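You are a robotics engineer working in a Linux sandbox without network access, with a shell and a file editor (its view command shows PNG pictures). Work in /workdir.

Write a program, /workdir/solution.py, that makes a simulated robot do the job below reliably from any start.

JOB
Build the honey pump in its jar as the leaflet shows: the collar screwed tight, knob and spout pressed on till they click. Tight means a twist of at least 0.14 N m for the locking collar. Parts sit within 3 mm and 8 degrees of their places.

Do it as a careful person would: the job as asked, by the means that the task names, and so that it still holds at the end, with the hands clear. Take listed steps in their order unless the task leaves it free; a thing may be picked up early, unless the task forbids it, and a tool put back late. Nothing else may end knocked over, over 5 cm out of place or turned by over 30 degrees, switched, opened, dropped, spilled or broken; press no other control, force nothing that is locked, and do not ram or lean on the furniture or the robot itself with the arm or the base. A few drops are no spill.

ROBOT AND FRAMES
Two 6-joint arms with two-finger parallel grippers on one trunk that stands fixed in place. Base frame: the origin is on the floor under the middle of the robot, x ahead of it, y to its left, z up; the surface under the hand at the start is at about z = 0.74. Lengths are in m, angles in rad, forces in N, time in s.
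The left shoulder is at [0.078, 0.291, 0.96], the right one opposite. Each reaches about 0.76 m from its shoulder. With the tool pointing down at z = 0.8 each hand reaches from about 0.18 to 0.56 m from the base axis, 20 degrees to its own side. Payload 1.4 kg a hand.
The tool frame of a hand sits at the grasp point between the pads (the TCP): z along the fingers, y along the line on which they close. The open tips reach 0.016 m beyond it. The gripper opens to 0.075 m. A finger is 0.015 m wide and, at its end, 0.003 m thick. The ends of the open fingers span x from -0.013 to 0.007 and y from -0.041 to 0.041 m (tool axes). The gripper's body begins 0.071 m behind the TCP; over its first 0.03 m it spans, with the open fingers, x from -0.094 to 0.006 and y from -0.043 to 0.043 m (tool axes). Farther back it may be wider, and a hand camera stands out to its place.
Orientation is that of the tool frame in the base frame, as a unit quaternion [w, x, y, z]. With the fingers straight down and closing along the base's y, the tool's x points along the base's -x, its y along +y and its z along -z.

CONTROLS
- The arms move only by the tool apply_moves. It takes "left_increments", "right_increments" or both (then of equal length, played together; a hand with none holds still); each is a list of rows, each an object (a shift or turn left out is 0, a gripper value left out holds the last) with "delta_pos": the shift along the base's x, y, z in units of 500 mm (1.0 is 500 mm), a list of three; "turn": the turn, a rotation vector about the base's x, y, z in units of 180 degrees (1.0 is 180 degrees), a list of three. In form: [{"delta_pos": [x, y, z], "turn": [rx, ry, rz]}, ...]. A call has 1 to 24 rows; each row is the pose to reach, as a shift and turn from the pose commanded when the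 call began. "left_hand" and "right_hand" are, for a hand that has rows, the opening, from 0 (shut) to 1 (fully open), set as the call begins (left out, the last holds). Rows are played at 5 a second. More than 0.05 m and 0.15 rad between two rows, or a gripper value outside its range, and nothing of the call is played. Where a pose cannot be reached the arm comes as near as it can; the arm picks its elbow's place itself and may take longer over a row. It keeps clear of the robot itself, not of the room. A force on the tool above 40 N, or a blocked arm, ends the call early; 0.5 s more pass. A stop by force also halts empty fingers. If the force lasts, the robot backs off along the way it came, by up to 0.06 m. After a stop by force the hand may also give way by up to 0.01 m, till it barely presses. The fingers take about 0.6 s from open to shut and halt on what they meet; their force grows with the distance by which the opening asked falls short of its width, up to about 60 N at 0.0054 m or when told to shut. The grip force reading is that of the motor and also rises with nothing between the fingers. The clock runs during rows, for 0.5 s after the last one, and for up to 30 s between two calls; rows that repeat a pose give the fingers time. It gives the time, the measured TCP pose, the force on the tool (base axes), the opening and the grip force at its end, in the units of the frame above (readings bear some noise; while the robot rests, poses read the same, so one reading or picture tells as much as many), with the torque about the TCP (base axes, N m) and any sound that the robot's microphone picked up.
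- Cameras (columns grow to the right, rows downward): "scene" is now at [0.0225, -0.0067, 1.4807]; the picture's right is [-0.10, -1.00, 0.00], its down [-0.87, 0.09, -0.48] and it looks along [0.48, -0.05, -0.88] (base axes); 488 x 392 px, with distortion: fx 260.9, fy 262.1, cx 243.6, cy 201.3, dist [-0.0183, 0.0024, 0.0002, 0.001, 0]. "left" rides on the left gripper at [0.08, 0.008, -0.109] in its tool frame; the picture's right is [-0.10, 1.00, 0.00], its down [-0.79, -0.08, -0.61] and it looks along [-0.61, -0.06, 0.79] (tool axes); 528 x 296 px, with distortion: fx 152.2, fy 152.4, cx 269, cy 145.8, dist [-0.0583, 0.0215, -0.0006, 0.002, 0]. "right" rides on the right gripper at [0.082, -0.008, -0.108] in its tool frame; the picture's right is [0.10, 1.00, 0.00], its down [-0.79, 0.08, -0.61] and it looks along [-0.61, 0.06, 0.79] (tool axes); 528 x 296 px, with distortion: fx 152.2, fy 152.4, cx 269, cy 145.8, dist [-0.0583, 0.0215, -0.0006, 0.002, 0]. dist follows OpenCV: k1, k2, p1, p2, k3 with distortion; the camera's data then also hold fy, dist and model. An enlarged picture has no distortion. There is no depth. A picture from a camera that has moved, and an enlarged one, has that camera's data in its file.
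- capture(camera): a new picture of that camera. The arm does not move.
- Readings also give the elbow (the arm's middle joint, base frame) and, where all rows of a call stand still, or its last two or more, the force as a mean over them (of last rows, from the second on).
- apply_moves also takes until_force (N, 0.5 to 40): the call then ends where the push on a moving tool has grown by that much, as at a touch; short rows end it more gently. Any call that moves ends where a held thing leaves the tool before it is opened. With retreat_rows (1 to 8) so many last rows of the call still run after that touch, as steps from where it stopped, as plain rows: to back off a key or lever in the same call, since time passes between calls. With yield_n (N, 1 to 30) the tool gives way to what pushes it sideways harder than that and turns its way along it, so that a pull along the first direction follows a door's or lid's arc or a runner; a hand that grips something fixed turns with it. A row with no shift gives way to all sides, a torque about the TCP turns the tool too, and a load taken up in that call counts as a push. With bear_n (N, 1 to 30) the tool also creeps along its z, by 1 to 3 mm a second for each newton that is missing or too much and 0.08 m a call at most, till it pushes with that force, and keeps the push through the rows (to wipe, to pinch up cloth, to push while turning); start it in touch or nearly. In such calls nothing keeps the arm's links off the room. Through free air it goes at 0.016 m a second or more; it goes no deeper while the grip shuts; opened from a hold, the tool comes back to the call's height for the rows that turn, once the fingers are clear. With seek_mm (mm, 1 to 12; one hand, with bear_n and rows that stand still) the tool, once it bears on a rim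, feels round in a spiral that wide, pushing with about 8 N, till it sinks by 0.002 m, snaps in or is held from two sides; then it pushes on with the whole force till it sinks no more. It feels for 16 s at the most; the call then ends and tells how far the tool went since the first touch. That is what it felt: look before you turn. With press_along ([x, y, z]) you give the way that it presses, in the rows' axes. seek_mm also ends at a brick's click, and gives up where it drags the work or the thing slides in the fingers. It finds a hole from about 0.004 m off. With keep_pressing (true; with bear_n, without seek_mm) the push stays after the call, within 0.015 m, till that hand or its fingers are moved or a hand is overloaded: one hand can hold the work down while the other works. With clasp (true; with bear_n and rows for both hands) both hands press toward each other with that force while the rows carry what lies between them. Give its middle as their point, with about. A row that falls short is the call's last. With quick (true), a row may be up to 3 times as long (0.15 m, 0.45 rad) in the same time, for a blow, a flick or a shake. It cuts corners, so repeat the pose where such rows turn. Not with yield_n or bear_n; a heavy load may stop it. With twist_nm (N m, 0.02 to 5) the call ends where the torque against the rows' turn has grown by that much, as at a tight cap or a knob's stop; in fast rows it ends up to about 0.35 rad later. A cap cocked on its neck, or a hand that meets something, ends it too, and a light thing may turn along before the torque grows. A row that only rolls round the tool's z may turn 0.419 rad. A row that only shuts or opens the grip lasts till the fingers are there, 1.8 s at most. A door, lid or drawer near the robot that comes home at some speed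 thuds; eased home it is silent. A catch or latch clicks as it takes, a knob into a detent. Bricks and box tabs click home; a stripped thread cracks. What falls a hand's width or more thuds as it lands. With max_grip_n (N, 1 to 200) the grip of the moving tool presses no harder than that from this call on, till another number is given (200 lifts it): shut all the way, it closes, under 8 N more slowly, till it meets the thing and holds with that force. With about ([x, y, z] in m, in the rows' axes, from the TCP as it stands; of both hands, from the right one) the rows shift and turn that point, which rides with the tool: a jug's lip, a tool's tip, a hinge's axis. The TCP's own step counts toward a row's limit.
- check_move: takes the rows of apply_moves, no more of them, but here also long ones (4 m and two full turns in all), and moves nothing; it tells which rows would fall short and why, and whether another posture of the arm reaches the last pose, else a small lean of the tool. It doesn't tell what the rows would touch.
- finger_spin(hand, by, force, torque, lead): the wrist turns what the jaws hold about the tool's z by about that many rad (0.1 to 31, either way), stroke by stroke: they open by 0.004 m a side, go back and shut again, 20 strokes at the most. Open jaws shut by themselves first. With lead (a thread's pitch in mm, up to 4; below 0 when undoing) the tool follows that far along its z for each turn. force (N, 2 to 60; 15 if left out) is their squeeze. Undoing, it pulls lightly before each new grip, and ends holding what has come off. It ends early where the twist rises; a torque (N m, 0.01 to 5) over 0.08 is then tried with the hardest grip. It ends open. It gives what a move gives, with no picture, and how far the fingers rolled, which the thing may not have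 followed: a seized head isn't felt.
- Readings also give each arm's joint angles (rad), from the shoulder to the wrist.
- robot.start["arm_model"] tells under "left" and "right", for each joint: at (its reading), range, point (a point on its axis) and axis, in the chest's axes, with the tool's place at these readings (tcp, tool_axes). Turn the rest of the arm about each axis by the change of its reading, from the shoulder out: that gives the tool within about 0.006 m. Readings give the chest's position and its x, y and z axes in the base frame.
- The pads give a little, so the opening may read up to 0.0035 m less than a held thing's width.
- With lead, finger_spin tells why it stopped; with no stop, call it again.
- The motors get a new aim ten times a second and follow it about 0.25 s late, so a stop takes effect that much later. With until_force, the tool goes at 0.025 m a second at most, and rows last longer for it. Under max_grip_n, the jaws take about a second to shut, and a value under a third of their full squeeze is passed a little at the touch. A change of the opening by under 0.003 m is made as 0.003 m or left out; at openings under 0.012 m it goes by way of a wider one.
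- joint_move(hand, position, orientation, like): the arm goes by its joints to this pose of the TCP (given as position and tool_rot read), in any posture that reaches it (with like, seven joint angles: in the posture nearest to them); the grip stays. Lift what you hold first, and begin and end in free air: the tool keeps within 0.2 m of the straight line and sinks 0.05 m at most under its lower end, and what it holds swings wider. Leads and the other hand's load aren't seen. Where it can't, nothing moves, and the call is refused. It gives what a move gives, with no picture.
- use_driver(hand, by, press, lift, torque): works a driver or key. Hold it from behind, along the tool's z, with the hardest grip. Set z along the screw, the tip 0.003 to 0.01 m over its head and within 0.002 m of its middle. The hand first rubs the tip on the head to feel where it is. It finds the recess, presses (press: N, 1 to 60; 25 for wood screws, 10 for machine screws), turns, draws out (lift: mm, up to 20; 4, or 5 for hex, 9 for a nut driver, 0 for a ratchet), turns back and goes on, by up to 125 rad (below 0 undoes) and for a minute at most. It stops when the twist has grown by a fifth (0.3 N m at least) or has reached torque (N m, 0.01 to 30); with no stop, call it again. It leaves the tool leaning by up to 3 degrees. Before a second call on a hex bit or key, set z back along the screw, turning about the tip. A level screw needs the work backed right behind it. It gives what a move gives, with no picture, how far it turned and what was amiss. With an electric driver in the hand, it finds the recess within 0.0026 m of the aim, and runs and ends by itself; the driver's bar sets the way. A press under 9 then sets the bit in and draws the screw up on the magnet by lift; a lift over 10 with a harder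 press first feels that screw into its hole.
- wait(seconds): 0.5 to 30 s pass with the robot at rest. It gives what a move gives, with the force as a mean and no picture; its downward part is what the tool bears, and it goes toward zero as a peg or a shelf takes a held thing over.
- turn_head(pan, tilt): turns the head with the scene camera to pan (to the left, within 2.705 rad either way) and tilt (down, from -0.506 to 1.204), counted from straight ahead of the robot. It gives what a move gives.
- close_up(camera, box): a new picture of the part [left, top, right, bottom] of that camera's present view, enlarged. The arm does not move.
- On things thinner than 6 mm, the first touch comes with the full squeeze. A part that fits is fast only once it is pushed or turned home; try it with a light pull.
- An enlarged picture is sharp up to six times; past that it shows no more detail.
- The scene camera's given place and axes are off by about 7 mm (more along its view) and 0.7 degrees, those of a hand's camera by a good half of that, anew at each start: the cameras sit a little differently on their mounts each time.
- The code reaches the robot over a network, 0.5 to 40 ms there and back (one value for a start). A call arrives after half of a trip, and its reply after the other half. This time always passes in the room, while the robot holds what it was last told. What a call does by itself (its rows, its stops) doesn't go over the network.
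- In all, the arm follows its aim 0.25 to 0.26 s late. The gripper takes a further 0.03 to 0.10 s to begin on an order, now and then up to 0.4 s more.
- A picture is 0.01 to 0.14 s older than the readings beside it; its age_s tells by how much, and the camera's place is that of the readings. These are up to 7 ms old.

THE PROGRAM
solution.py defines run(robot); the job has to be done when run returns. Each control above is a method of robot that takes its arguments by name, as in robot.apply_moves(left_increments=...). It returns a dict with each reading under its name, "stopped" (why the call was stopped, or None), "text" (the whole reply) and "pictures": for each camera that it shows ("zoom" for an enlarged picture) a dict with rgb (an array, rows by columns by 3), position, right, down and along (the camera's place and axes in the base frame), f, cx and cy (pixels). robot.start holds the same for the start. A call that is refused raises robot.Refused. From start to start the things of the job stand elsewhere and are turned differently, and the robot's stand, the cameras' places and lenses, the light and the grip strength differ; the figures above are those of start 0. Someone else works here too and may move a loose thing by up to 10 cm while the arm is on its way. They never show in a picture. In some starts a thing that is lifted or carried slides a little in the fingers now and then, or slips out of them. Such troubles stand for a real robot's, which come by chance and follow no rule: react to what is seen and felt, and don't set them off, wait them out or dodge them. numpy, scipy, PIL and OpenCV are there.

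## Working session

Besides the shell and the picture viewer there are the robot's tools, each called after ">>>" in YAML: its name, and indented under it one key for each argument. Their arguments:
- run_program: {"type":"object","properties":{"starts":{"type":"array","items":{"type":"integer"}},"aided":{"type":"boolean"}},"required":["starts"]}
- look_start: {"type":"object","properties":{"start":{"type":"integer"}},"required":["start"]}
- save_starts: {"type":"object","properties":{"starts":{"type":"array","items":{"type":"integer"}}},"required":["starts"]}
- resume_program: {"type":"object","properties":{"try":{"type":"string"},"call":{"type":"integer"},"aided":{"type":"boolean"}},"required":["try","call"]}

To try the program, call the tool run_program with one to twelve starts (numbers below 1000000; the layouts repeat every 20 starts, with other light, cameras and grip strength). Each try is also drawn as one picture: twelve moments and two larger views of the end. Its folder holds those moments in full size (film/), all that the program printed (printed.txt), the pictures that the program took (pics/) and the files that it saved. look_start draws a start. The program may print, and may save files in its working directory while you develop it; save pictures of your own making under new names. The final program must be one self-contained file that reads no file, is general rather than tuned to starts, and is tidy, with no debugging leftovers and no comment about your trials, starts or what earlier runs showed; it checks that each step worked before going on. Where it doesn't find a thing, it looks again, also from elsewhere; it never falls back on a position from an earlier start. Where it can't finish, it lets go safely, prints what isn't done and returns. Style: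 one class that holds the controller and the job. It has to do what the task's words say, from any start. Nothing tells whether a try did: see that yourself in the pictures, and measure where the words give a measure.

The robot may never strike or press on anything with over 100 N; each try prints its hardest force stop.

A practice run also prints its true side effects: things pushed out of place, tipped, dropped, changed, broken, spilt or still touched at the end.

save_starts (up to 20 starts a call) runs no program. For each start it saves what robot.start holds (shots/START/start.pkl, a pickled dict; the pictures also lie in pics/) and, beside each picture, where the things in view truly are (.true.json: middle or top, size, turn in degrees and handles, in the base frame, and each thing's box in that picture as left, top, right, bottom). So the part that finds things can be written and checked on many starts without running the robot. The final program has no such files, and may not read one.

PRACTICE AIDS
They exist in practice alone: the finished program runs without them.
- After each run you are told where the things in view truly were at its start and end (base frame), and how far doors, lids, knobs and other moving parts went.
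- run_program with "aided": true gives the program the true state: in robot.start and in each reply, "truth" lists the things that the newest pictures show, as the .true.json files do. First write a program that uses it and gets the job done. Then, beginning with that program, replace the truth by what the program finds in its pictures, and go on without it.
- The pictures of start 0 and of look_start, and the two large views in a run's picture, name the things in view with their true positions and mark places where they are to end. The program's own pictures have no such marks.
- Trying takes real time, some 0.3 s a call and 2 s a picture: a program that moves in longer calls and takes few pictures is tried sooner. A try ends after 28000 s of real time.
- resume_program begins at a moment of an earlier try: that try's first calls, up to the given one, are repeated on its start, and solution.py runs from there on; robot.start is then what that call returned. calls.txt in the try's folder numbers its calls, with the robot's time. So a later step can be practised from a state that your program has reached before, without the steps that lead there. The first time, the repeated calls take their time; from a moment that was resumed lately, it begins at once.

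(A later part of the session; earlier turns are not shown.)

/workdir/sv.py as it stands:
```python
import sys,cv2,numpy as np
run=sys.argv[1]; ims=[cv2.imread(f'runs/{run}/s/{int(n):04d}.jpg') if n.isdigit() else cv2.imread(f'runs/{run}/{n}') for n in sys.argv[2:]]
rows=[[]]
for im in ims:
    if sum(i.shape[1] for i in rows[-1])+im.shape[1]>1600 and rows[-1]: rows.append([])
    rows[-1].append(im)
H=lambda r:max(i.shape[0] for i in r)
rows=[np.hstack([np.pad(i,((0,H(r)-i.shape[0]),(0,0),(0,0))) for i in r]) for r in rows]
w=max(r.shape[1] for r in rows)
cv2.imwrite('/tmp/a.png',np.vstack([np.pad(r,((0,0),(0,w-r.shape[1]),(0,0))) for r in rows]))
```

>>> run_program:
  starts: [111,115,118,119,103,104,105,113]

```text
start 111: the program ran to its end; ended at 1088 s after 881 calls; force stops 0; side effects: none; picture: runs/059_start111/film.png
truly, at the start (base frame, m): pump body middle [0.544, 0.114, 0.81], turned -2.0 degrees; valve ball middle [0.34, 0.07, 0.768], turned -90.0 degrees; valve ball middle [0.34, -0.02, 0.768], turned -90.0 degrees; pump spring middle [0.283, -0.029, 0.767], turned -85.0 degrees; pump plunger middle [0.462, -0.002, 0.796], turned 91.0 degrees; jar lid middle [0.5, -0.31, 0.768], turned -90.0 degrees; portion ring middle [0.276, -0.202, 0.745], turned 88.0 degrees; locking collar middle [0.379, -0.417, 0.762], turned 108.0 degrees; pump knob middle [0.28, -0.134, 0.759], turned -152.0 degrees; pump spout middle [0.391, -0.115, 0.766], turned -155.0 degrees; honey jar middle [0.465, -0.135, 0.799], turned -90.0 degrees; pump board middle [0.435, -0.135, 0.77], turned -90.0 degrees; green staff t-shirt middle [0.45, -0.555, 0.784], its own corners (two of the hem, then the upper outer ends) [[0.354, -0.573, 0.742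], [0.465, -0.539, 0.741], [0.356, -0.653, 0.749], [0.374, -0.493, 0.741]], the middle of its top edge [0.556, -0.585, 0.746], 12% lying open
truly, at the end (base frame, m): pump body middle [0.466, -0.134, 0.814], turned -91.0 degrees; pump plunger middle [0.466, -0.114, 0.879], turned 112.0 degrees; jar lid middle [0.466, -0.134, 0.858], turned -91.0 degrees; portion ring middle [0.466, -0.114, 0.88], turned 23.0 degrees; locking collar middle [0.466, -0.114, 0.861], turned -160.0 degrees; pump knob middle [0.466, -0.114, 0.924], turned 56.0 degrees; pump spout middle [0.428, -0.16, 0.876], turned -91.0 degrees; green staff t-shirt middle [0.45, -0.555, 0.784], its own corners (two of the hem, then the upper outer ends) [[0.354, -0.573, 0.742], [0.465, -0.539, 0.741], [0.356, -0.653, 0.749], [0.374, -0.493, 0.741]], the middle of its top edge [0.556, -0.585, 0.746], 12% lying open
Trouble: the lid slipped out of the fingers.
The pump is built.
real 1902 cpu 146 mem 794

start 115: the program ran to its end; ended at 1346 s after 990 calls; force stops 0; side effects: none; picture: runs/059_start115/film.png
truly, at the start (base frame, m): pump body middle [0.619, 0.184, 0.81], turned -91.0 degrees; valve ball middle [0.44, 0.22, 0.768], turned -90.0 degrees; valve ball middle [0.44, 0.13, 0.768], turned -90.0 degrees; pump spring middle [0.559, 0.273, 0.781], turned -29.0 degrees; pump plunger middle [0.384, 0.3, 0.782], turned 86.0 degrees; jar lid middle [0.658, -0.201, 0.768], turned -4.0 degrees; portion ring middle [0.386, 0.094, 0.752], turned -114.0 degrees; locking collar middle [0.379, 0.016, 0.761], turned -47.0 degrees; pump knob middle [0.494, -0.145, 0.766], turned -116.0 degrees; pump spout middle [0.435, -0.234, 0.765], turned -90.0 degrees; green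 staff t-shirt middle [0.55, -0.405, 0.784], its own corners (two of the hem, then the upper outer ends) [[0.454, -0.423, 0.742], [0.565, -0.389, 0.741], [0.456, -0.503, 0.749], [0.474, -0.343, 0.741]], the middle of its top edge [0.656, -0.435, 0.746], 12% lying open; honey jar middle [0.565, 0.015, 0.799], turned -90.0 degrees; pump board middle [0.535, 0.015, 0.77], turned -90.0 degrees
truly, at the end (base frame, m): pump body middle [0.566, 0.016, 0.814], turned -90.0 degrees; pump plunger middle [0.567, 0.036, 0.879], turned 22.0 degrees; jar lid middle [0.566, 0.016, 0.858], turned -91.0 degrees; portion ring middle [0.567, 0.036, 0.88], turned 76.0 degrees; locking collar middle [0.566, 0.036, 0.861], turned 32.0 degrees; pump knob middle [0.567, 0.036, 0.924], turned -96.0 degrees; pump spout middle [0.529, -0.009, 0.876], turned -91.0 degrees; green staff t-shirt middle [0.55, -0.405, 0.784], its own corners (two of the hem, then the upper outer ends) [[0.454, -0.423, 0.742], [0.565, -0.389, 0.741], [0.456, -0.503, 0.749], [0.474, -0.343, 0.741]], the middle of its top edge [0.656, -0.435, 0.746], 12% lying open
The pump is built.
real 2650 cpu 167 mem 813

start 118: the program ran to its end; ended at 1123 s after 864 calls; force stops 0; side effects: none; picture: runs/059_start118/film.png
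truly, at the start (base frame, m): pump body middle [0.649, 0.037, 0.805], turned -39.0 degrees; valve ball middle [0.39, 0.12, 0.768], turned -90.0 degrees; valve ball middle [0.39, 0.03, 0.768], turned -90.0 degrees; pump spring middle [0.445, 0.018, 0.781], turned 131.0 degrees; pump plunger middle [0.55, 0.165, 0.796], turned -133.0 degrees; jar lid middle [0.55, -0.26, 0.768], turned -90.0 degrees; portion ring middle [0.446, -0.368, 0.745], turned -30.0 degrees; locking collar middle [0.391, -0.191, 0.767], turned 175.0 degrees; pump knob middle [0.638, -0.233, 0.76], turned 26.0 degrees; pump spout middle [0.419, -0.245, 0.766], turned -77.0 degrees; honey jar middle [0.515, -0.085, 0.799], turned -90.0 degrees; pump board middle [0.485, -0.085, 0.77], turned -90.0 degrees
truly, at the end (base frame, m): pump body middle [0.516, -0.084, 0.814], turned -91.0 degrees; pump plunger middle [0.516, -0.064, 0.879], turned -164.0 degrees; jar lid middle [0.516, -0.084, 0.858], turned -90.0 degrees; portion ring middle [0.516, -0.064, 0.88], turned 95.0 degrees; locking collar middle [0.516, -0.064, 0.861], turned 151.0 degrees; pump knob middle [0.516, -0.064, 0.924], turned 18.0 degrees; pump spout middle [0.477, -0.111, 0.876], turned -89.0 degrees; green staff t-shirt middle [0.5, -0.505, 0.784], its own corners (two of the hem, then the upper outer ends) [[0.404, -0.523, 0.742], [0.515, -0.489, 0.741], [0.406, -0.603, 0.749], [0.424, -0.443, 0.741]], the middle of its top edge [0.606, -0.535, 0.746], 12% lying open
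Trouble: the spring was not where it had been.
The pump is built.
real 2069 cpu 178 mem 836

start 119: the program ran to its end; ended at 1087 s after 849 calls; force stops 0; side effects: none; picture: runs/059_start119/film.png
truly, at the start (base frame, m): pump body middle [0.485, 0.168, 0.81], turned -36.0 degrees; valve ball middle [0.34, 0.22, 0.768], turned -90.0 degrees; valve ball middle [0.34, 0.13, 0.768], turned -90.0 degrees; pump spring middle [0.486, 0.272, 0.781], turned 169.0 degrees; pump plunger middle [0.429, 0.28, 0.796], turned 175.0 degrees; jar lid middle [0.573, -0.182, 0.768], turned 102.0 degrees; portion ring middle [0.266, 0.098, 0.745], turned 13.0 degrees; locking collar middle [0.445, -0.174, 0.767], turned -63.0 degrees; pump knob middle [0.286, -0.254, 0.76], turned -73.0 degrees; pump spout middle [0.319, 0.03, 0.757], turned 111.0 degrees; honey jar middle [0.465, 0.015, 0.799], turned -90.0 degrees; pump board middle [0.435, 0.015, 0.77], turned -90.0 degrees; green staff t-shirt middle [0.45, -0.405, 0.784], its own corners (two of the hem, then the upper outer ends) [[0.354, -0.423, 0.742], [0.465, -0.389, 0.741], [0.356, -0.503, 0.749], [0.374, -0.343, 0.741]], the middle of its top edge [0.556, -0.435, 0.746], 12% lying open
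truly, at the end (base frame, m): pump body middle [0.465, 0.015, 0.814], turned -90.0 degrees; pump plunger middle [0.465, 0.036, 0.879], turned 126.0 degrees; jar lid middle [0.465, 0.016, 0.858], turned -91.0 degrees; portion ring middle [0.465, 0.036, 0.88], turned 91.0 degrees; locking collar middle [0.465, 0.035, 0.861], turned -76.0 degrees; pump knob middle [0.465, 0.036, 0.924], turned -158.0 degrees; pump spout middle [0.428, -0.01, 0.876], turned -91.0 degrees; green staff t-shirt middle [0.45, -0.405, 0.784], its own corners (two of the hem, then the upper outer ends) [[0.354, -0.423, 0.742], [0.465, -0.389, 0.741], [0.356, -0.503, 0.749], [0.374, -0.343, 0.741]], the middle of its top edge [0.556, -0.435, 0.746], 12% lying open; folded green t-shirt middle [0.455, -0.744, 0.769], turned -89.0 degrees; folded green t-shirt middle [0.461, -0.752, 0.749], turned -91.0 degrees
The pump is built.
real 2017 cpu 157 mem 798

start 103: the program ran to its end; ended at 1116 s after 831 calls; force stops 0; side effects: none; picture: runs/059_start103/film.png
truly, at the start (base frame, m): pump body middle [0.421, 0.097, 0.81], turned -10.0 degrees; valve ball middle [0.29, 0.12, 0.768], turned -90.0 degrees; valve ball middle [0.29, 0.03, 0.768], turned -90.0 degrees; pump spring middle [0.538, 0.128, 0.767], turned -32.0 degrees; pump plunger middle [0.451, 0.179, 0.796], turned -64.0 degrees; jar lid middle [0.492, -0.3, 0.768], turned 6.0 degrees; portion ring middle [0.336, -0.082, 0.759], turned -25.0 degrees; locking collar middle [0.228, -0.26, 0.761], turned -5.0 degrees; pump knob middle [0.367, -0.341, 0.766], turned 110.0 degrees; pump spout middle [0.238, -0.356, 0.752], turned -119.0 degrees; honey jar middle [0.415, -0.085, 0.799], turned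 -90.0 degrees; pump board middle [0.385, -0.085, 0.77], turned -90.0 degrees; green staff t-shirt middle [0.4, -0.505, 0.784], its own corners (two of the hem, then the upper outer ends) [[0.304, -0.523, 0.742], [0.415, -0.489, 0.741], [0.306, -0.603, 0.749], [0.324, -0.443, 0.741]], the middle of its top edge [0.506, -0.535, 0.746], 12% lying open
truly, at the end (base frame, m): pump body middle [0.415, -0.084, 0.814], turned -90.0 degrees; pump plunger middle [0.416, -0.065, 0.879], turned -88.0 degrees; jar lid middle [0.416, -0.083, 0.858], turned -90.0 degrees; portion ring middle [0.416, -0.065, 0.88], turned 130.0 degrees; locking collar middle [0.415, -0.064, 0.861], turned 149.0 degrees; pump knob middle [0.416, -0.065, 0.924], turned 157.0 degrees; pump spout middle [0.378, -0.111, 0.876], turned -90.0 degrees; green staff t-shirt middle [0.4, -0.505, 0.784], its own corners (two of the hem, then the upper outer ends) [[0.304, -0.523, 0.742], [0.415, -0.489, 0.741], [0.306, -0.603, 0.749], [0.324, -0.443, 0.741]], the middle of its top edge [0.506, -0.535, 0.746], 12% lying open
The pump is built.
real 2010 cpu 158 mem 805

start 104: the program ran to its end; ended at 1529 s after 1104 calls; force stops 0; side effects: none; picture: runs/059_start104/film.png
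truly, at the start (base frame, m): pump body middle [0.695, 0.123, 0.759], turned 128.0 degrees; valve ball middle [0.39, 0.07, 0.768], turned -90.0 degrees; valve ball middle [0.39, -0.02, 0.768], turned -90.0 degrees; pump spring middle [0.427, 0.047, 0.781], turned -79.0 degrees; pump plunger middle [0.55, -0.032, 0.796], turned -107.0 degrees; jar lid middle [0.55, -0.31, 0.768], turned -90.0 degrees; portion ring middle [0.325, -0.159, 0.745], turned 28.0 degrees; locking collar middle [0.641, -0.246, 0.761], turned 117.0 degrees; pump knob middle [0.371, -0.097, 0.766], turned 16.0 degrees; pump spout middle [0.438, -0.345, 0.766], turned 122.0 degrees; honey jar middle [0.515, -0.135, 0.799], turned -90.0 degrees; pump board middle [0.485, -0.135, 0.77], turned -90.0 degrees; green staff t-shirt middle [0.5, -0.555, 0.784], its own corners (two of the hem, then the upper outer ends) [[0.404, -0.573, 0.742], [0.515, -0.539, 0.741], [0.406, -0.653, 0.749], [0.424, -0.493, 0.741]], the middle of its top edge [0.606, -0.585, 0.746], 12% lying open
truly, at the end (base frame, m): pump body middle [0.515, -0.134, 0.814], turned -92.0 degrees; pump plunger middle [0.516, -0.114, 0.879], turned -107.0 degrees; jar lid middle [0.516, -0.134, 0.858], turned -92.0 degrees; portion ring middle [0.516, -0.115, 0.88], turned 8.0 degrees; locking collar middle [0.516, -0.114, 0.861], turned 132.0 degrees; pump knob middle [0.516, -0.114, 0.924], turned 14.0 degrees; pump spout middle [0.477, -0.159, 0.876], turned -92.0 degrees; green staff t-shirt middle [0.5, -0.555, 0.784], its own corners (two of the hem, then the upper outer ends) [[0.404, -0.573, 0.742], [0.515, -0.539, 0.741], [0.406, -0.653, 0.749], [0.424, -0.493, 0.741]], the middle of its top edge [0.606, -0.585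, 0.746], 12% lying open
Trouble: the first ball was not found.
Trouble: no hand can get at the first ball.
Trouble: the collar slipped out of the fingers.
The pump is built.
real 2420 cpu 302 mem 1260

start 105: the program ran to its end; ended at 585 s after 309 calls; force stops 0; side effects: none; picture: runs/059_start105/film.png
truly, at the start (base frame, m): pump body middle [0.618, 0.223, 0.81], turned 170.0 degrees; valve ball middle [0.44, 0.27, 0.768], turned -90.0 degrees; valve ball middle [0.44, 0.18, 0.768], turned -90.0 degrees; pump plunger middle [0.467, 0.233, 0.796], turned -36.0 degrees; jar lid middle [0.6, -0.11, 0.768], turned -90.0 degrees; portion ring middle [0.47, -0.222, 0.745], turned -41.0 degrees; locking collar middle [0.386, -0.206, 0.76], turned -30.0 degrees; pump knob middle [0.407, 0.131, 0.766], turned -49.0 degrees; pump spout middle [0.475, -0.106, 0.766], turned -57.0 degrees; green staff t-shirt middle [0.55, -0.355, 0.784], its own corners (two of the hem, then the upper outer ends) [[0.454, -0.373, 0.742], [0.565, -0.339, 0.741], [0.456, -0.453, 0.749], [0.474, -0.293, 0.741]], the middle of its top edge [0.656, -0.385, 0.746], 12% lying open; folded green t-shirt middle [0.555, -0.694, 0.769], turned -89.0 degrees
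truly, at the end (base frame, m): pump body middle [0.564, 0.064, 0.814], turned -90.0 degrees; valve ball middle [0.563, 0.037, 0.774], turned -72.0 degrees; pump spring middle [0.691, 0.233, 0.767], turned 13.0 degrees; pump plunger middle [0.467, 0.233, 0.796], turned -36.0 degrees; jar lid middle [0.6, -0.11, 0.768], turned -90.0 degrees; portion ring middle [0.47, -0.222, 0.745], turned -41.0 degrees; locking collar middle [0.385, -0.207, 0.76], turned -30.0 degrees; pump knob middle [0.407, 0.131, 0.766], turned -49.0 degrees; pump spout middle [0.475, -0.106, 0.766], turned -57.0 degrees; green staff t-shirt middle [0.55, -0.355, 0.784], its own corners (two of the hem, then the upper outer ends) [[0.454, -0.373, 0.742], [0.565, -0.339, 0.741], [0.456, -0.453, 0.749], [0.474, -0.293, 0.741]], the middle of its top edge [0.656, -0.385, 0.746], 12% lying open; folded green t-shirt middle [0.555, -0.694, 0.769], turned -89.0 degrees
Trouble: the body did not go in.
Trouble: the left arm did not get through.
Trouble: the left arm did not get through.
Trouble: the left arm did not get through.
Trouble: no hand can get at the spring.
Trouble: no hand can get at the spring.
Trouble: no hand can get at the spring.
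Trouble: no hand can get at the spring.
Trouble: no hand can get at the spring.
CRASH KeyError('too many troubles')
real 1451 cpu 293 mem 766

start 113: the program ran to its end; ended at 1149 s after 862 calls; force stops 0; side effects: none; picture: runs/059_start113/film.png
truly, at the start (base frame, m): pump body middle [0.696, 0.119, 0.759], turned 126.0 degrees; valve ball middle [0.39, 0.02, 0.768], turned -90.0 degrees; valve ball middle [0.39, -0.07, 0.768], turned -90.0 degrees; pump spring middle [0.498, -0.05, 0.781], turned 58.0 degrees; pump plunger middle [0.421, 0.057, 0.796], turned 142.0 degrees; jar lid middle [0.585, -0.374, 0.768], turned 179.0 degrees; portion ring middle [0.483, -0.464, 0.752], turned -63.0 degrees; locking collar middle [0.451, -0.338, 0.767], turned -125.0 degrees; pump knob middle [0.329, -0.128, 0.759], turned -45.0 degrees; pump spout middle [0.328, -0.207, 0.754], turned -173.0 degrees; green staff t-shirt middle [0.5, -0.605, 0.784], its own corners (two of the hem, then the upper outer ends) [[0.404, -0.623, 0.742], [0.515, -0.589, 0.741], [0.406, -0.703, 0.749], [0.424, -0.543, 0.741]], the middle of its top edge [0.606, -0.635, 0.746], 12% lying open
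truly, at the end (base frame, m): pump body middle [0.515, -0.184, 0.814], turned -91.0 degrees; pump plunger middle [0.515, -0.164, 0.879], turned 93.0 degrees; jar lid middle [0.515, -0.183, 0.858], turned -90.0 degrees; portion ring middle [0.515, -0.164, 0.88], turned -9.0 degrees; locking collar middle [0.516, -0.164, 0.861], turned -93.0 degrees; pump knob middle [0.515, -0.164, 0.924], turned -143.0 degrees; pump spout middle [0.478, -0.21, 0.876], turned -90.0 degrees; green staff t-shirt middle [0.5, -0.605, 0.784], its own corners (two of the hem, then the upper outer ends) [[0.404, -0.623, 0.742], [0.515, -0.589, 0.741], [0.406, -0.703, 0.749], [0.424, -0.543, 0.741]], the middle of its top edge [0.606, -0.635, 0.746], 12% lying open
The pump is built.
real 2075 cpu 175 mem 827
```

```bash
cd /workdir
./lg 059_start105 0 400 220 | head -120
```

```text
[7] DONE find_kit t=3
[20] look left LOCK 0.68 tilt 4 head -3 moved [2. -3.2 1.5 4.2 -3.3 7.3] sd 35.6 5.39 kit 0.66 0.74 n 1181 [-0.33 0.53 1.12 1.43 0.02 -0.33]
[30] look right LOCK 0.68 tilt 10 head 62 moved [-0.9 -0.5 3.6 1.7 -1.2 -1.2] sd 36.1 5.40 kit 0.66 0.72 n 1240 [0.46 0.63 0.97 1.4 0.11 0.71]
[35] survey 8 body 0.71 0.5/0 | firs 0.49 True | seco 0.32 True | spri 0.25 237.2/49 | plun 0.59 0.9/0 | lid 0.99 0.3/0 | coll 0.62 3.0/0 | ring 0.79 1.8/0 | knob 1.60 1.1/0 | spou 0.48 3.9/0
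[35] DONE find_parts t=30
[43] confirm body left 0.22 agree 0.58 0.6/0 [-0.2 0.3 -0. -0. -0. -0.]
[43] plan body left [3.88 0.92] w 24.5 tilt 60 head -70 at [53.1 158.6 0.] [-0. -0. -99.9] 0s
[48] confirm body left 0.11 agree 0.62 0.9/0 [-0.2 0.3 -0. -0. -0. 0.1]
[52] grasp 24.5 -> [25. 24.6] 56N
[57] measure body slip [-1.1 -0.6 0.7 -0.5 -0.1 0.3] at [43.6 158.6 34.7] [2.4 -0.1] agree [0.69 0.72]
[61] put body left tilt 60 head 29 13.0 cost 3.4
[66] measure body slip [0.2 -0.7 -0.1 -4.2 -1.3 -3.2] at [-2.1 -3.3 112.5] [-0.6 0.7] agree [0.62 0.81]
[72] measure body slip [0.1 0.1 0.5 -0.3 -0.2 -0.4] at [-2.6 1.1 74.3] [0.5 -0.5] agree [0.59 0.84]
[75] !! ['the left tool went since the first touch: [-0.0005, -0.0002, -0.0009]'] 
[81] measure body slip [-2.3 -0.4 2.2 -2.3 -11.8 -5.] at [17.5 3.7 26.3] [-11.2 -2.3] agree [0.46 0.31]
[89] line_up 8 [17.5 3.7 6.3] -> [1. 0.8 -0.6]
[91] !! ['the left tool went since the first touch: [0.0015, 0.0, -0.0019]'] 
[97] measure body slip [-1.8 -1.4 1.6 -2.2 1.6 -2.] at [2. -5. 27.7] [0.9 1.5] agree [0.48 0.41]
[101] line_up 3 [3.5 -2.4 1.1] -> [1.3 -0.1 2.4]
[103] !! ['the left tool went since the first touch: [0.0019, -0.0006, -0.0023]'] 
[109] measure body slip [-2.2 0.3 2.2 -1.4 0.8 -1.9] at [2.9 -2. 25.2] [0.1 1.3] agree [0.45 0.35]
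[116] line_up 7 [2.9 -2. 5.2] -> [1.2 -0.7 2.]
[118] !! ['the left tool went since the first touch: [-0.0026, 0.0003, 0.0]'] 
[120] TROUBLE install_body RuntimeError('the body did not go in') put < install
[120] route left 0.022 False 1.5s [-0.64 0.87 1.16 0.56 0.69 -0.8] [-0.11 0.51 1.76 0.11 -0.18 0.14] [17. 30.]
[120] route left 0.008 False 5.8s [-0.64 0.87 1.16 0.56 0.69 -0.8] [-0.11 0.51 1.76 0.11 -0.18 0.14] [17. 30.]
[120] route left 0.022 False 1.9s [-0.64 0.87 1.16 0.56 0.69 -0.8] [0.81 0.06 1.55 1.38 -0. 0.01] [21. 30.]
[120] route left 0.008 False 5.8s [-0.64 0.87 1.16 0.56 0.69 -0.8] [0.81 0.06 1.55 1.38 -0. 0.01] [21. 30.]
[128] measure body slip [-0.1 -0.4 0.7 -2. -0.3 -0.7] at [2.9 -2.2 28.6] [-1. -0.] agree [0.5 0.41]
[132] put body left tilt 48 head 14 13.0 cost 2.3
[132] route left 0.022 False 4.8s [-0.64 0.87 1.15 0.57 0.69 -0.8] [-0.62 0.83 0.89 0.86 0.65 -0.75] [15. 24.]
[132] route left 0.008 False 5.9s [-0.64 0.87 1.15 0.57 0.69 -0.8] [-0.62 0.83 0.89 0.86 0.65 -0.75] [15. 24.]
[132] TROUBLE install_body RuntimeError('the left arm did not get through') travel < put < install
[132] route left 0.022 False 1.7s [-0.64 0.87 1.15 0.57 0.69 -0.8] [-0.06 0.5 1.77 0.1 0.01 -0.05] [17. 30.]
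[132] route left 0.008 False 6.1s [-0.64 0.87 1.15 0.57 0.69 -0.8] [-0.06 0.5 1.77 0.1 0.01 -0.05] [17. 30.]
[132] route left 0.022 False 1.8s [-0.64 0.87 1.15 0.57 0.69 -0.8] [0.81 0.06 1.55 1.38 -0. 0.01] [19. 30.]
[132] route left 0.008 False 6.0s [-0.64 0.87 1.15 0.57 0.69 -0.8] [0.81 0.06 1.55 1.38 -0. 0.01] [19. 30.]
[139] measure body slip [2.6 -0.2 -2.9 1. 0.1 0.9] at [-0.4 -3.6 28.] [-0.8 0.] agree [0.51 0.23]
[143] put body left tilt 49 head 16 13.0 cost 2.3
[143] route left 0.022 False 2.9s [-0.64 0.87 1.15 0.57 0.69 -0.8] [-0.62 0.86 0.83 0.9 0.67 -0.77] [15. 24.]
[143] route left 0.008 False 5.6s [-0.64 0.87 1.15 0.57 0.69 -0.8] [-0.62 0.86 0.83 0.9 0.67 -0.77] [15. 24.]
[143] TROUBLE install_body RuntimeError('the left arm did not get through') travel < put < install
[143] route left 0.022 False 3.2s [-0.64 0.87 1.15 0.57 0.69 -0.8] [-0.06 0.57 1.66 0.13 0.04 -0.07] [16. 30.]
[143] route left 0.008 False 5.7s [-0.64 0.87 1.15 0.57 0.69 -0.8] [-0.06 0.57 1.66 0.13 0.04 -0.07] [16. 30.]
[143] route left 0.022 False 1.8s [-0.64 0.87 1.15 0.57 0.69 -0.8] [0.81 0.06 1.55 1.38 -0. 0.01] [22. 30.]
[143] route left 0.008 False 5.9s [-0.64 0.87 1.15 0.57 0.69 -0.8] [0.81 0.06 1.55 1.38 -0. 0.01] [22. 30.]
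[150] measure body slip [1.1 -0.2 -1.2 -0.3 0.3 0.2] at [-2.6 -3.5 27.4] [-0.4 -0.3] agree [0.54 0.33]
[154] put body left tilt 49 head 15 13.0 cost 2.1
[154] route left 0.022 False 4.5s [-0.64 0.87 1.15 0.57 0.69 -0.8] [-0.62 0.85 0.85 0.88 0.66 -0.76] [14. 24.]
[154] route left 0.008 False 5.6s [-0.64 0.87 1.15 0.57 0.69 -0.8] [-0.62 0.85 0.85 0.88 0.66 -0.76] [14. 24.]
[154] TROUBLE install_body RuntimeError('the left arm did not get through') travel < put < install
[154] route left 0.022 False 4.5s [-0.64 0.87 1.15 0.57 0.69 -0.8] [-0.08 0.61 1.58 0.19 -0.22 0.15] [15. 30.]
[154] route left 0.008 False 5.7s [-0.64 0.87 1.15 0.57 0.69 -0.8] [-0.08 0.61 1.58 0.19 -0.22 0.15] [15. 30.]
[154] route left 0.022 False 1.8s [-0.64 0.87 1.15 0.57 0.69 -0.8] [0.81 0.06 1.55 1.38 -0. 0.01] [21. 30.]
[154] route left 0.008 False 5.6s [-0.64 0.87 1.15 0.57 0.69 -0.8] [0.81 0.06 1.55 1.38 -0. 0.01] [21. 30.]
[161] measure body slip [-0.1 -0.3 0.1 -0.5 0.1 -0.3] at [-2.8 -3.4 26.9] [-0.3 -0.3] agree [0.53 0.23]
[165] put body left tilt 49 head 14 13.0 cost 2.0
[165] route left 0.022 False 4.4s [-0.64 0.87 1.15 0.57 0.69 -0.8] [-0.62 0.83 0.87 0.86 0.66 -0.75] [14. 24.]
[165] route left 0.008 True 3.9s [-0.64 0.87 1.15 0.57 0.69 -0.8] [-0.62 0.83 0.87 0.86 0.66 -0.75] [14. 24.]
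[174] measure body slip [5.6 1.8 3.1 3.4 12.1 4.5] at [-19.5 -8.8 114.3] [11.6 2.1] agree [0.62 0.65 0.73]
[176] line_up 1 [-1.9 2. -10.8] -> [-0.6 -0.6 1.8]
[183] measure body slip [0.2 0.1 0. 0.2 0.2 0.1] at [-1.6 -0.4 85.1] [0.1 0.3] agree [0.61 0.69 0.67]
[186] in, offset [1.1 -0.8 -6.8] helpers 1
[194] watch body 0.62 [-0.8 -0.4 4.3] [0. -0. -0.4] [0.66 0.65 0.4]
[194] DONE install_body t=365
[203] confirm first ball left 0.55 agree 0.91 [0.2 0.2 -0.5 0. 0. 0.]
[203] plan first ball left [2.43 0.97] w 16.0 tilt 45 head -15 at [-125.3 115.3 13.8] [0. 0. 1.] 0s
[208] confirm first ball left 0.47 agree 0.87 [0.1 -0.1 -0.1 0. 0. 0.]
[210] line_up 1 [1.7 0.1 2.2] -> [-0. 0.2 2.]
[213] grasp 16.0 -> [14.9 14.9] 6N
[218] measure first ball slip [-0.7 -0.2 -0. 0. 0. -0.] at [-128.5 115.6 58.5] [0.3 -0.4] agree [0.76 0.]
[222] put first ball left tilt 46 head -30 -4.0 cost 0.9
[230] measure first ball slip [-1.4 -0.2 2. 0. 0. -0.] at [2. 22.6 151.7] [-0.1 -0.2] agree [0.75 0.68 0.] host [-1.4 -0.6 4.3] [-0. 0. 0.]
[232] in, offset [1.4 1.6 4.5] helpers 1
[233] !! ['heard: thud'] 
[239] peer first ball True n 73 spot 20 rim 168 ratio 0.12
[239] DONE install_first_ball t=422
[247] confirm second ball left 0.53 agree 0.92 [-0.6 -0.2 1.6 0. 0. 0.]
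[247] plan second ball left [2.53 1.06] w 16.0 tilt 53 head -45 at [-125.6 205.7 14.4] [0. 0. 1.] 0s
[252] confirm second ball left 0.15 agree 0.66 [-0. -0.1 -0.4 0. 0. 0.]
[254] line_up 1 [1.3 2.3 -0.4] -> [0.8 0.3 0.2]
[257] grasp 16.0 -> [14.9 14.9] 12N
[262] measure second ball slip [1.1 -0.2 -1.2 -0. -0. -0.] at [-128.4 207.8 58.6] [-0.1 -0.4] agree [0.69 0.]
[266] put second ball left tilt 53 head -30 -4.0 cost 0.9
[274] measure second ball slip [-1.3 -0.2 1.8 -0. -0. -0.] at [-0.5 -28.6 140.6] [-0.3 -0.2] agree [0.75 0.78 0.] host [-1.7 -0.8 4.3] [-0. -0. 0.6]
[276] in, offset [-1.1 -1.4 4.2] helpers 1
[277] !! ['heard: thud'] 
[283] peer second ball True n 73 spot 14 rim 155 ratio 0.09
[283] DONE install_second_ball t=473
[289] plan spring left [inf inf] w 22.0 tilt 49 head 173 at [234.3 -54.8 29.2] [-0.75 0.09 -0.65] 21s
[289] plan_drag None 0s
[289] TROUBLE install_spring RuntimeError('no hand can get at the spring') pick < bring < install
[293] plan spring left [inf inf] w 22.0 tilt 49 head 173 at [234.3 -54.8 29.2] [-0.75 0.09 -0.65] 21s
[293] plan_drag None 0s
[293] TROUBLE install_spring RuntimeError('no hand can get at the spring') pick < bring < install
[297] plan spring left [inf inf] w 22.0 tilt 49 head 173 at [234.3 -54.8 29.2] [-0.75 0.09 -0.65] 19s
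[297] plan_drag None 0s
[297] TROUBLE install_spring RuntimeError('no hand can get at the spring') pick < bring < install
[301] plan spring left [inf inf] w 22.0 tilt 49 head 173 at [234.3 -54.8 29.2] [-0.75 0.09 -0.65] 20s
[301] plan_drag None 0s
[301] TROUBLE install_spring RuntimeError('no hand can get at the spring') pick < bring < install
[305] plan spring left [inf inf] w 22.0 tilt 49 head 173 at [234.3 -54.8 29.2] [-0.75 0.09 -0.65] 21s
[305] plan_drag None 0s
[305] TROUBLE install_spring RuntimeError('no hand can get at the spring') pick < bring < install
[309] plan spring left [inf inf] w 22.0 tilt 49 head 173 at [234.3 -54.8 29.2] [-0.75 0.09 -0.65] 20s
[309] plan_drag None 0s
[309] TROUBLE install_spring RuntimeError('no hand can get at the spring') pick < bring < install
Traceback (most recent call last):
RuntimeError: no hand can get at the spring
During handling of the above exception, another exception occurred:
Traceback (most recent call last):
KeyError: 'too many troubles'
```

```bash
cd /workdir && ./lg 059_start104 0 420 230 | grep -v "line_up\|glide" | head -90
```

```text
[7] DONE find_kit t=4
[21] look left LOCK 0.81 tilt 15 head 13 moved [0.3 -10.1 2.4 1. 0.5 -2.6] sd 36.0 5.39 kit 0.80 0.84 n 937 [-1.05 0.49 1.23 1.34 0.24 1.82]
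[32] look right LOCK 0.68 tilt 5 head 0 moved [-2.8 4. -1.7 -2. 2.9 0.4] sd 35.1 5.38 kit 0.66 0.79 n 1186 [0.2 0.25 1.49 1.32 -0.01 0.19]
[37] survey 8 body 0.35 1.8/0 | firs 0.24 True | seco 0.15 True | spri 0.49 1.0/0 | plun 0.49 0.6/0 | lid 0.95 0.7/0 | coll 0.74 1.6/-1 | ring 1.89 0.7/0 | knob 2.04 0.7/0 | spou 0.32 1.4/0
[37] DONE find_parts t=37
[45] confirm body left 0.31 agree 0.76 1.9/-0 [-0. 0. 0.1 -0. 0. 0.]
[45] plan body left [18.16 2.76] w 24.5 tilt 47 head 24 at [137.5 224.4 5.2] [-105.3 -36.4 -105.3] 5s
[50] look left LOCK 0.17 tilt 47 head 23 moved [0. 0. 0. 0. 0. 0.] sd 2.5 0.53 kit 0.09 0.09 n 18 [-0.34 1.14 0.96 0.36 0.53 -0.89]
[50] confirm body left 0.11 agree 0.56 2.0/-0 [-0. -0. 0.1 0.1 0. -0.]
[55] grasp 24.5 -> [24.2 23.8] 52N
[59] look left LOCK 0.03 tilt 46 head 25 moved [-0.2 -0.1 -0.1 -0. 0. 0.] sd 3.2 0.61 kit 0.00 0.00 n 2 [-0.3 1.34 0.52 0.6 0.52 -0.86]
[60] measure body slip [-1.4 -1.9 -0.1 -2.5 -2.7 2.] at [135.3 226.1 37.1] [44.6 35.9] agree [0.78 0.77]
[65] set_down True [22.2 191.1 19.7] [-103.3 -37.5 -104.1] (np.float64(inf),)
[70] confirm body left 0.36 agree 0.66 118.6/-0 [-0.5 2. 0.6 0.1 -0.6 -0.4]
[70] plan body left [9.87 1.16] w 24.5 tilt 31 head -64 at [24. 189.9 19.2] [-103.8 -38.2 -103.8] 6s
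[75] confirm body left 0.28 agree 0.71 119.0/-0 [0. -0. -0.4 0. -0. 0.]
[84] grasp 24.5 -> [24.6 24.6] 53N
[88] look left LOCK 0.39 tilt 29 head -64 moved [1.3 -0.6 0.4 0.1 0.2 -0.] sd 1.6 0.39 kit 0.39 0.41 n 41 [-0.14 1.12 0.88 0.83 -0.4 -0.84]
[89] measure body slip [0.7 0.2 4.2 1.3 -6.9 0.2] at [25.1 185.5 43.1] [41.1 39.5] agree [0.69 0.68]
[94] set_down True [14.7 160.5 -1.4] [-0.2 -0.8 140.2] (np.float64(inf),)
[99] confirm body left 0.22 agree 0.69 199.0/-90 [-1.4 1. 1.4 0.6 0.1 1.7]
[99] plan body right [3.07 1.05] w 31.6 tilt 45 head 97 at [15.2 158.9 0.] [0. 0. 141.9] 0s
[105] confirm body right 0.15 agree 0.62 199.0/-90 [0.1 0. 0. 0. 0. -0.2]
[115] !! ['stopped in row 1 (right hand): the held thing left the tool; the commanded pose is now the measured one'] 
[117] grasp 31.6 -> [37.4 30.8 30.8] 54N
[122] measure body slip [-1.8 0. -0.2 -0.7 0. -1.3] at [13.7 155.3 38.6] [0.1 1.2] agree [0.64 0.73]
[126] put body right tilt 45 head -46 13.0 cost 1.8
[135] measure body slip [1.8 -0. 1.9 0.8 1.3 1.1] at [-1.8 7.9 110.3] [0.4 -2.3] agree [0.73 0.66 0.72]
[143] measure body slip [0.1 -0.1 -0.2 -0.1 -0. -0.] at [-3.3 1. 76.4] [0.8 0.] agree [0.71 0.69 0.69]
[148] in, offset [-0.1 -0.2 -10.9] helpers 1
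[156] watch body 0.64 [-0.2 0.6 4.3] [-0. -0. 0.2] [0.55 0.71 0.69]
[156] DONE install_body t=230
[165] confirm first ball right -0.02 agree 0.10 GONE
[190] survey 9 firs 0.06 False | seco 0.14 True | spri 0.37 0.8/0 | plun 0.43 0.6/0 | lid 0.96 0.7/0 | coll 0.76 1.5/-1 | ring 1.79 0.8/0 | knob 1.93 0.8/0 | spou 0.20 1.0/0
[216] survey 17 firs -0.05 False | seco 0.16 True | spri 0.58 0.8/0 | plun 1.31 0.6/0 | lid 1.90 0.3/0 | coll 1.81 1.8/-1 | ring 1.79 0.8/0 | knob 1.93 0.7/0 | spou 0.29 1.4/0
[238] survey 25 firs -0.06 False | seco 0.57 True | spri 0.65 0.9/0 | plun 2.10 0.6/0 | lid 2.61 0.3/0 | coll 2.15 1.7/-1 | ring 3.24 0.7/0 | knob 3.39 0.7/0 | spou 0.53 1.3/0
[262] survey 33 firs 0.03 False | seco 0.61 True | spri 1.05 0.9/0 | plun 2.45 0.6/0 | lid 3.14 0.3/0 | coll 2.48 2.0/-1 | ring 4.67 0.8/0 | knob 4.83 0.7/0 | spou 0.63 1.2/0
[284] survey 41 firs 0.11 True | seco 0.77 True | spri 1.22 0.9/0 | plun 2.89 0.6/0 | lid 3.64 0.4/0 | coll 3.04 1.9/-1 | ring 6.10 0.7/0 | knob 6.37 0.7/0 | spou 1.01 1.2/0
[288] confirm first ball right 0.00 agree 0.00 GONE
[288] TROUBLE install_first_ball RuntimeError('the first ball was not found') locate < bring < install
[317] survey 9 firs 0.13 True | seco 0.20 True | spri 0.39 0.8/0 | plun 0.63 0.6/0 | lid 1.01 0.8/0 | coll 0.74 1.5/-1 | ring 1.83 0.8/0 | knob 1.91 0.7/0 | spou 0.29 1.7/0
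[321] confirm first ball right 0.12 agree 0.28 [-0.4 0.3 0. 0. 0. 0.]
[321] plan first ball left [inf inf] w 16.0 tilt 180 head -131 at [-93.7 -217.7 7.9] [-0. -0. 1.] 1s
[321] plan_drag None 3s
[321] TROUBLE install_first_ball RuntimeError('no hand can get at the first ball') pick < bring < install
[330] confirm first ball right -0.08 agree 0.04 GONE
[355] survey 9 firs 0.20 True | seco 0.16 True | spri 0.48 1.1/0 | plun 0.44 0.7/0 | lid 1.05 1.0/0 | coll 0.73 1.5/-1 | ring 1.82 0.7/0 | knob 1.95 0.7/0 | spou 0.44 2.1/0
[359] confirm first ball left 0.51 agree 0.99 [-0.3 -0.4 1.3 0. 0. 0.]
[359] plan first ball right [2.6 1.08] w 16.0 tilt 38 head 30 at [-125.1 205.4 13.5] [0. 0. 1.] 0s
[365] confirm first ball right 0.46 agree 0.85 [-0.2 0.4 0.3 0. 0. 0.]
[370] grasp 16.0 -> [14.8 14.8] 6N
[375] measure first ball slip [-1.1 0.2 0.2 -0. 0. -0.] at [-125. 205.7 56.] [0.6 -0.1] agree [0.93 0.]
[379] put first ball right tilt 38 head 30 -4.0 cost 0.8
[387] measure first ball slip [-0.2 -0. 0.3 -0. -0. -0.] at [2.2 19.3 150.5] [-0.4 -0.2] agree [0.81 0.47 0.] host [-0.1 0.6 4.3] [-0. 0. -0.2]
[390] in, offset [-0.6 -0.4 2.6] helpers 1
[391] !! ['heard: thud'] 
[397] peer first ball True n 73 spot 23 rim 214 ratio 0.11
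[397] DONE install_first_ball t=649
[406] confirm second ball right 0.56 agree 0.92 [-0.1 0. 0. 0. 0. 0.]
[406] plan second ball right [2.35 0.82] w 16.0 tilt 30 head 60 at [-125.3 115.3 13.9] [0. 0. 1.] 0s
[411] confirm second ball right 0.55 agree 0.94 [0.2 -0.2 -0.3 0. 0. 0.]
[416] grasp 16.0 -> [14.8 14.8] 10N
```

```bash
cd /workdir && python3 sv.py 059_start105 66 72 81 97 109 && cp /tmp/a.png /tmp/b.png && python3 sv.py 059_start104 165 288 321 330 359 survey190.png
```

```text
(no output)
```

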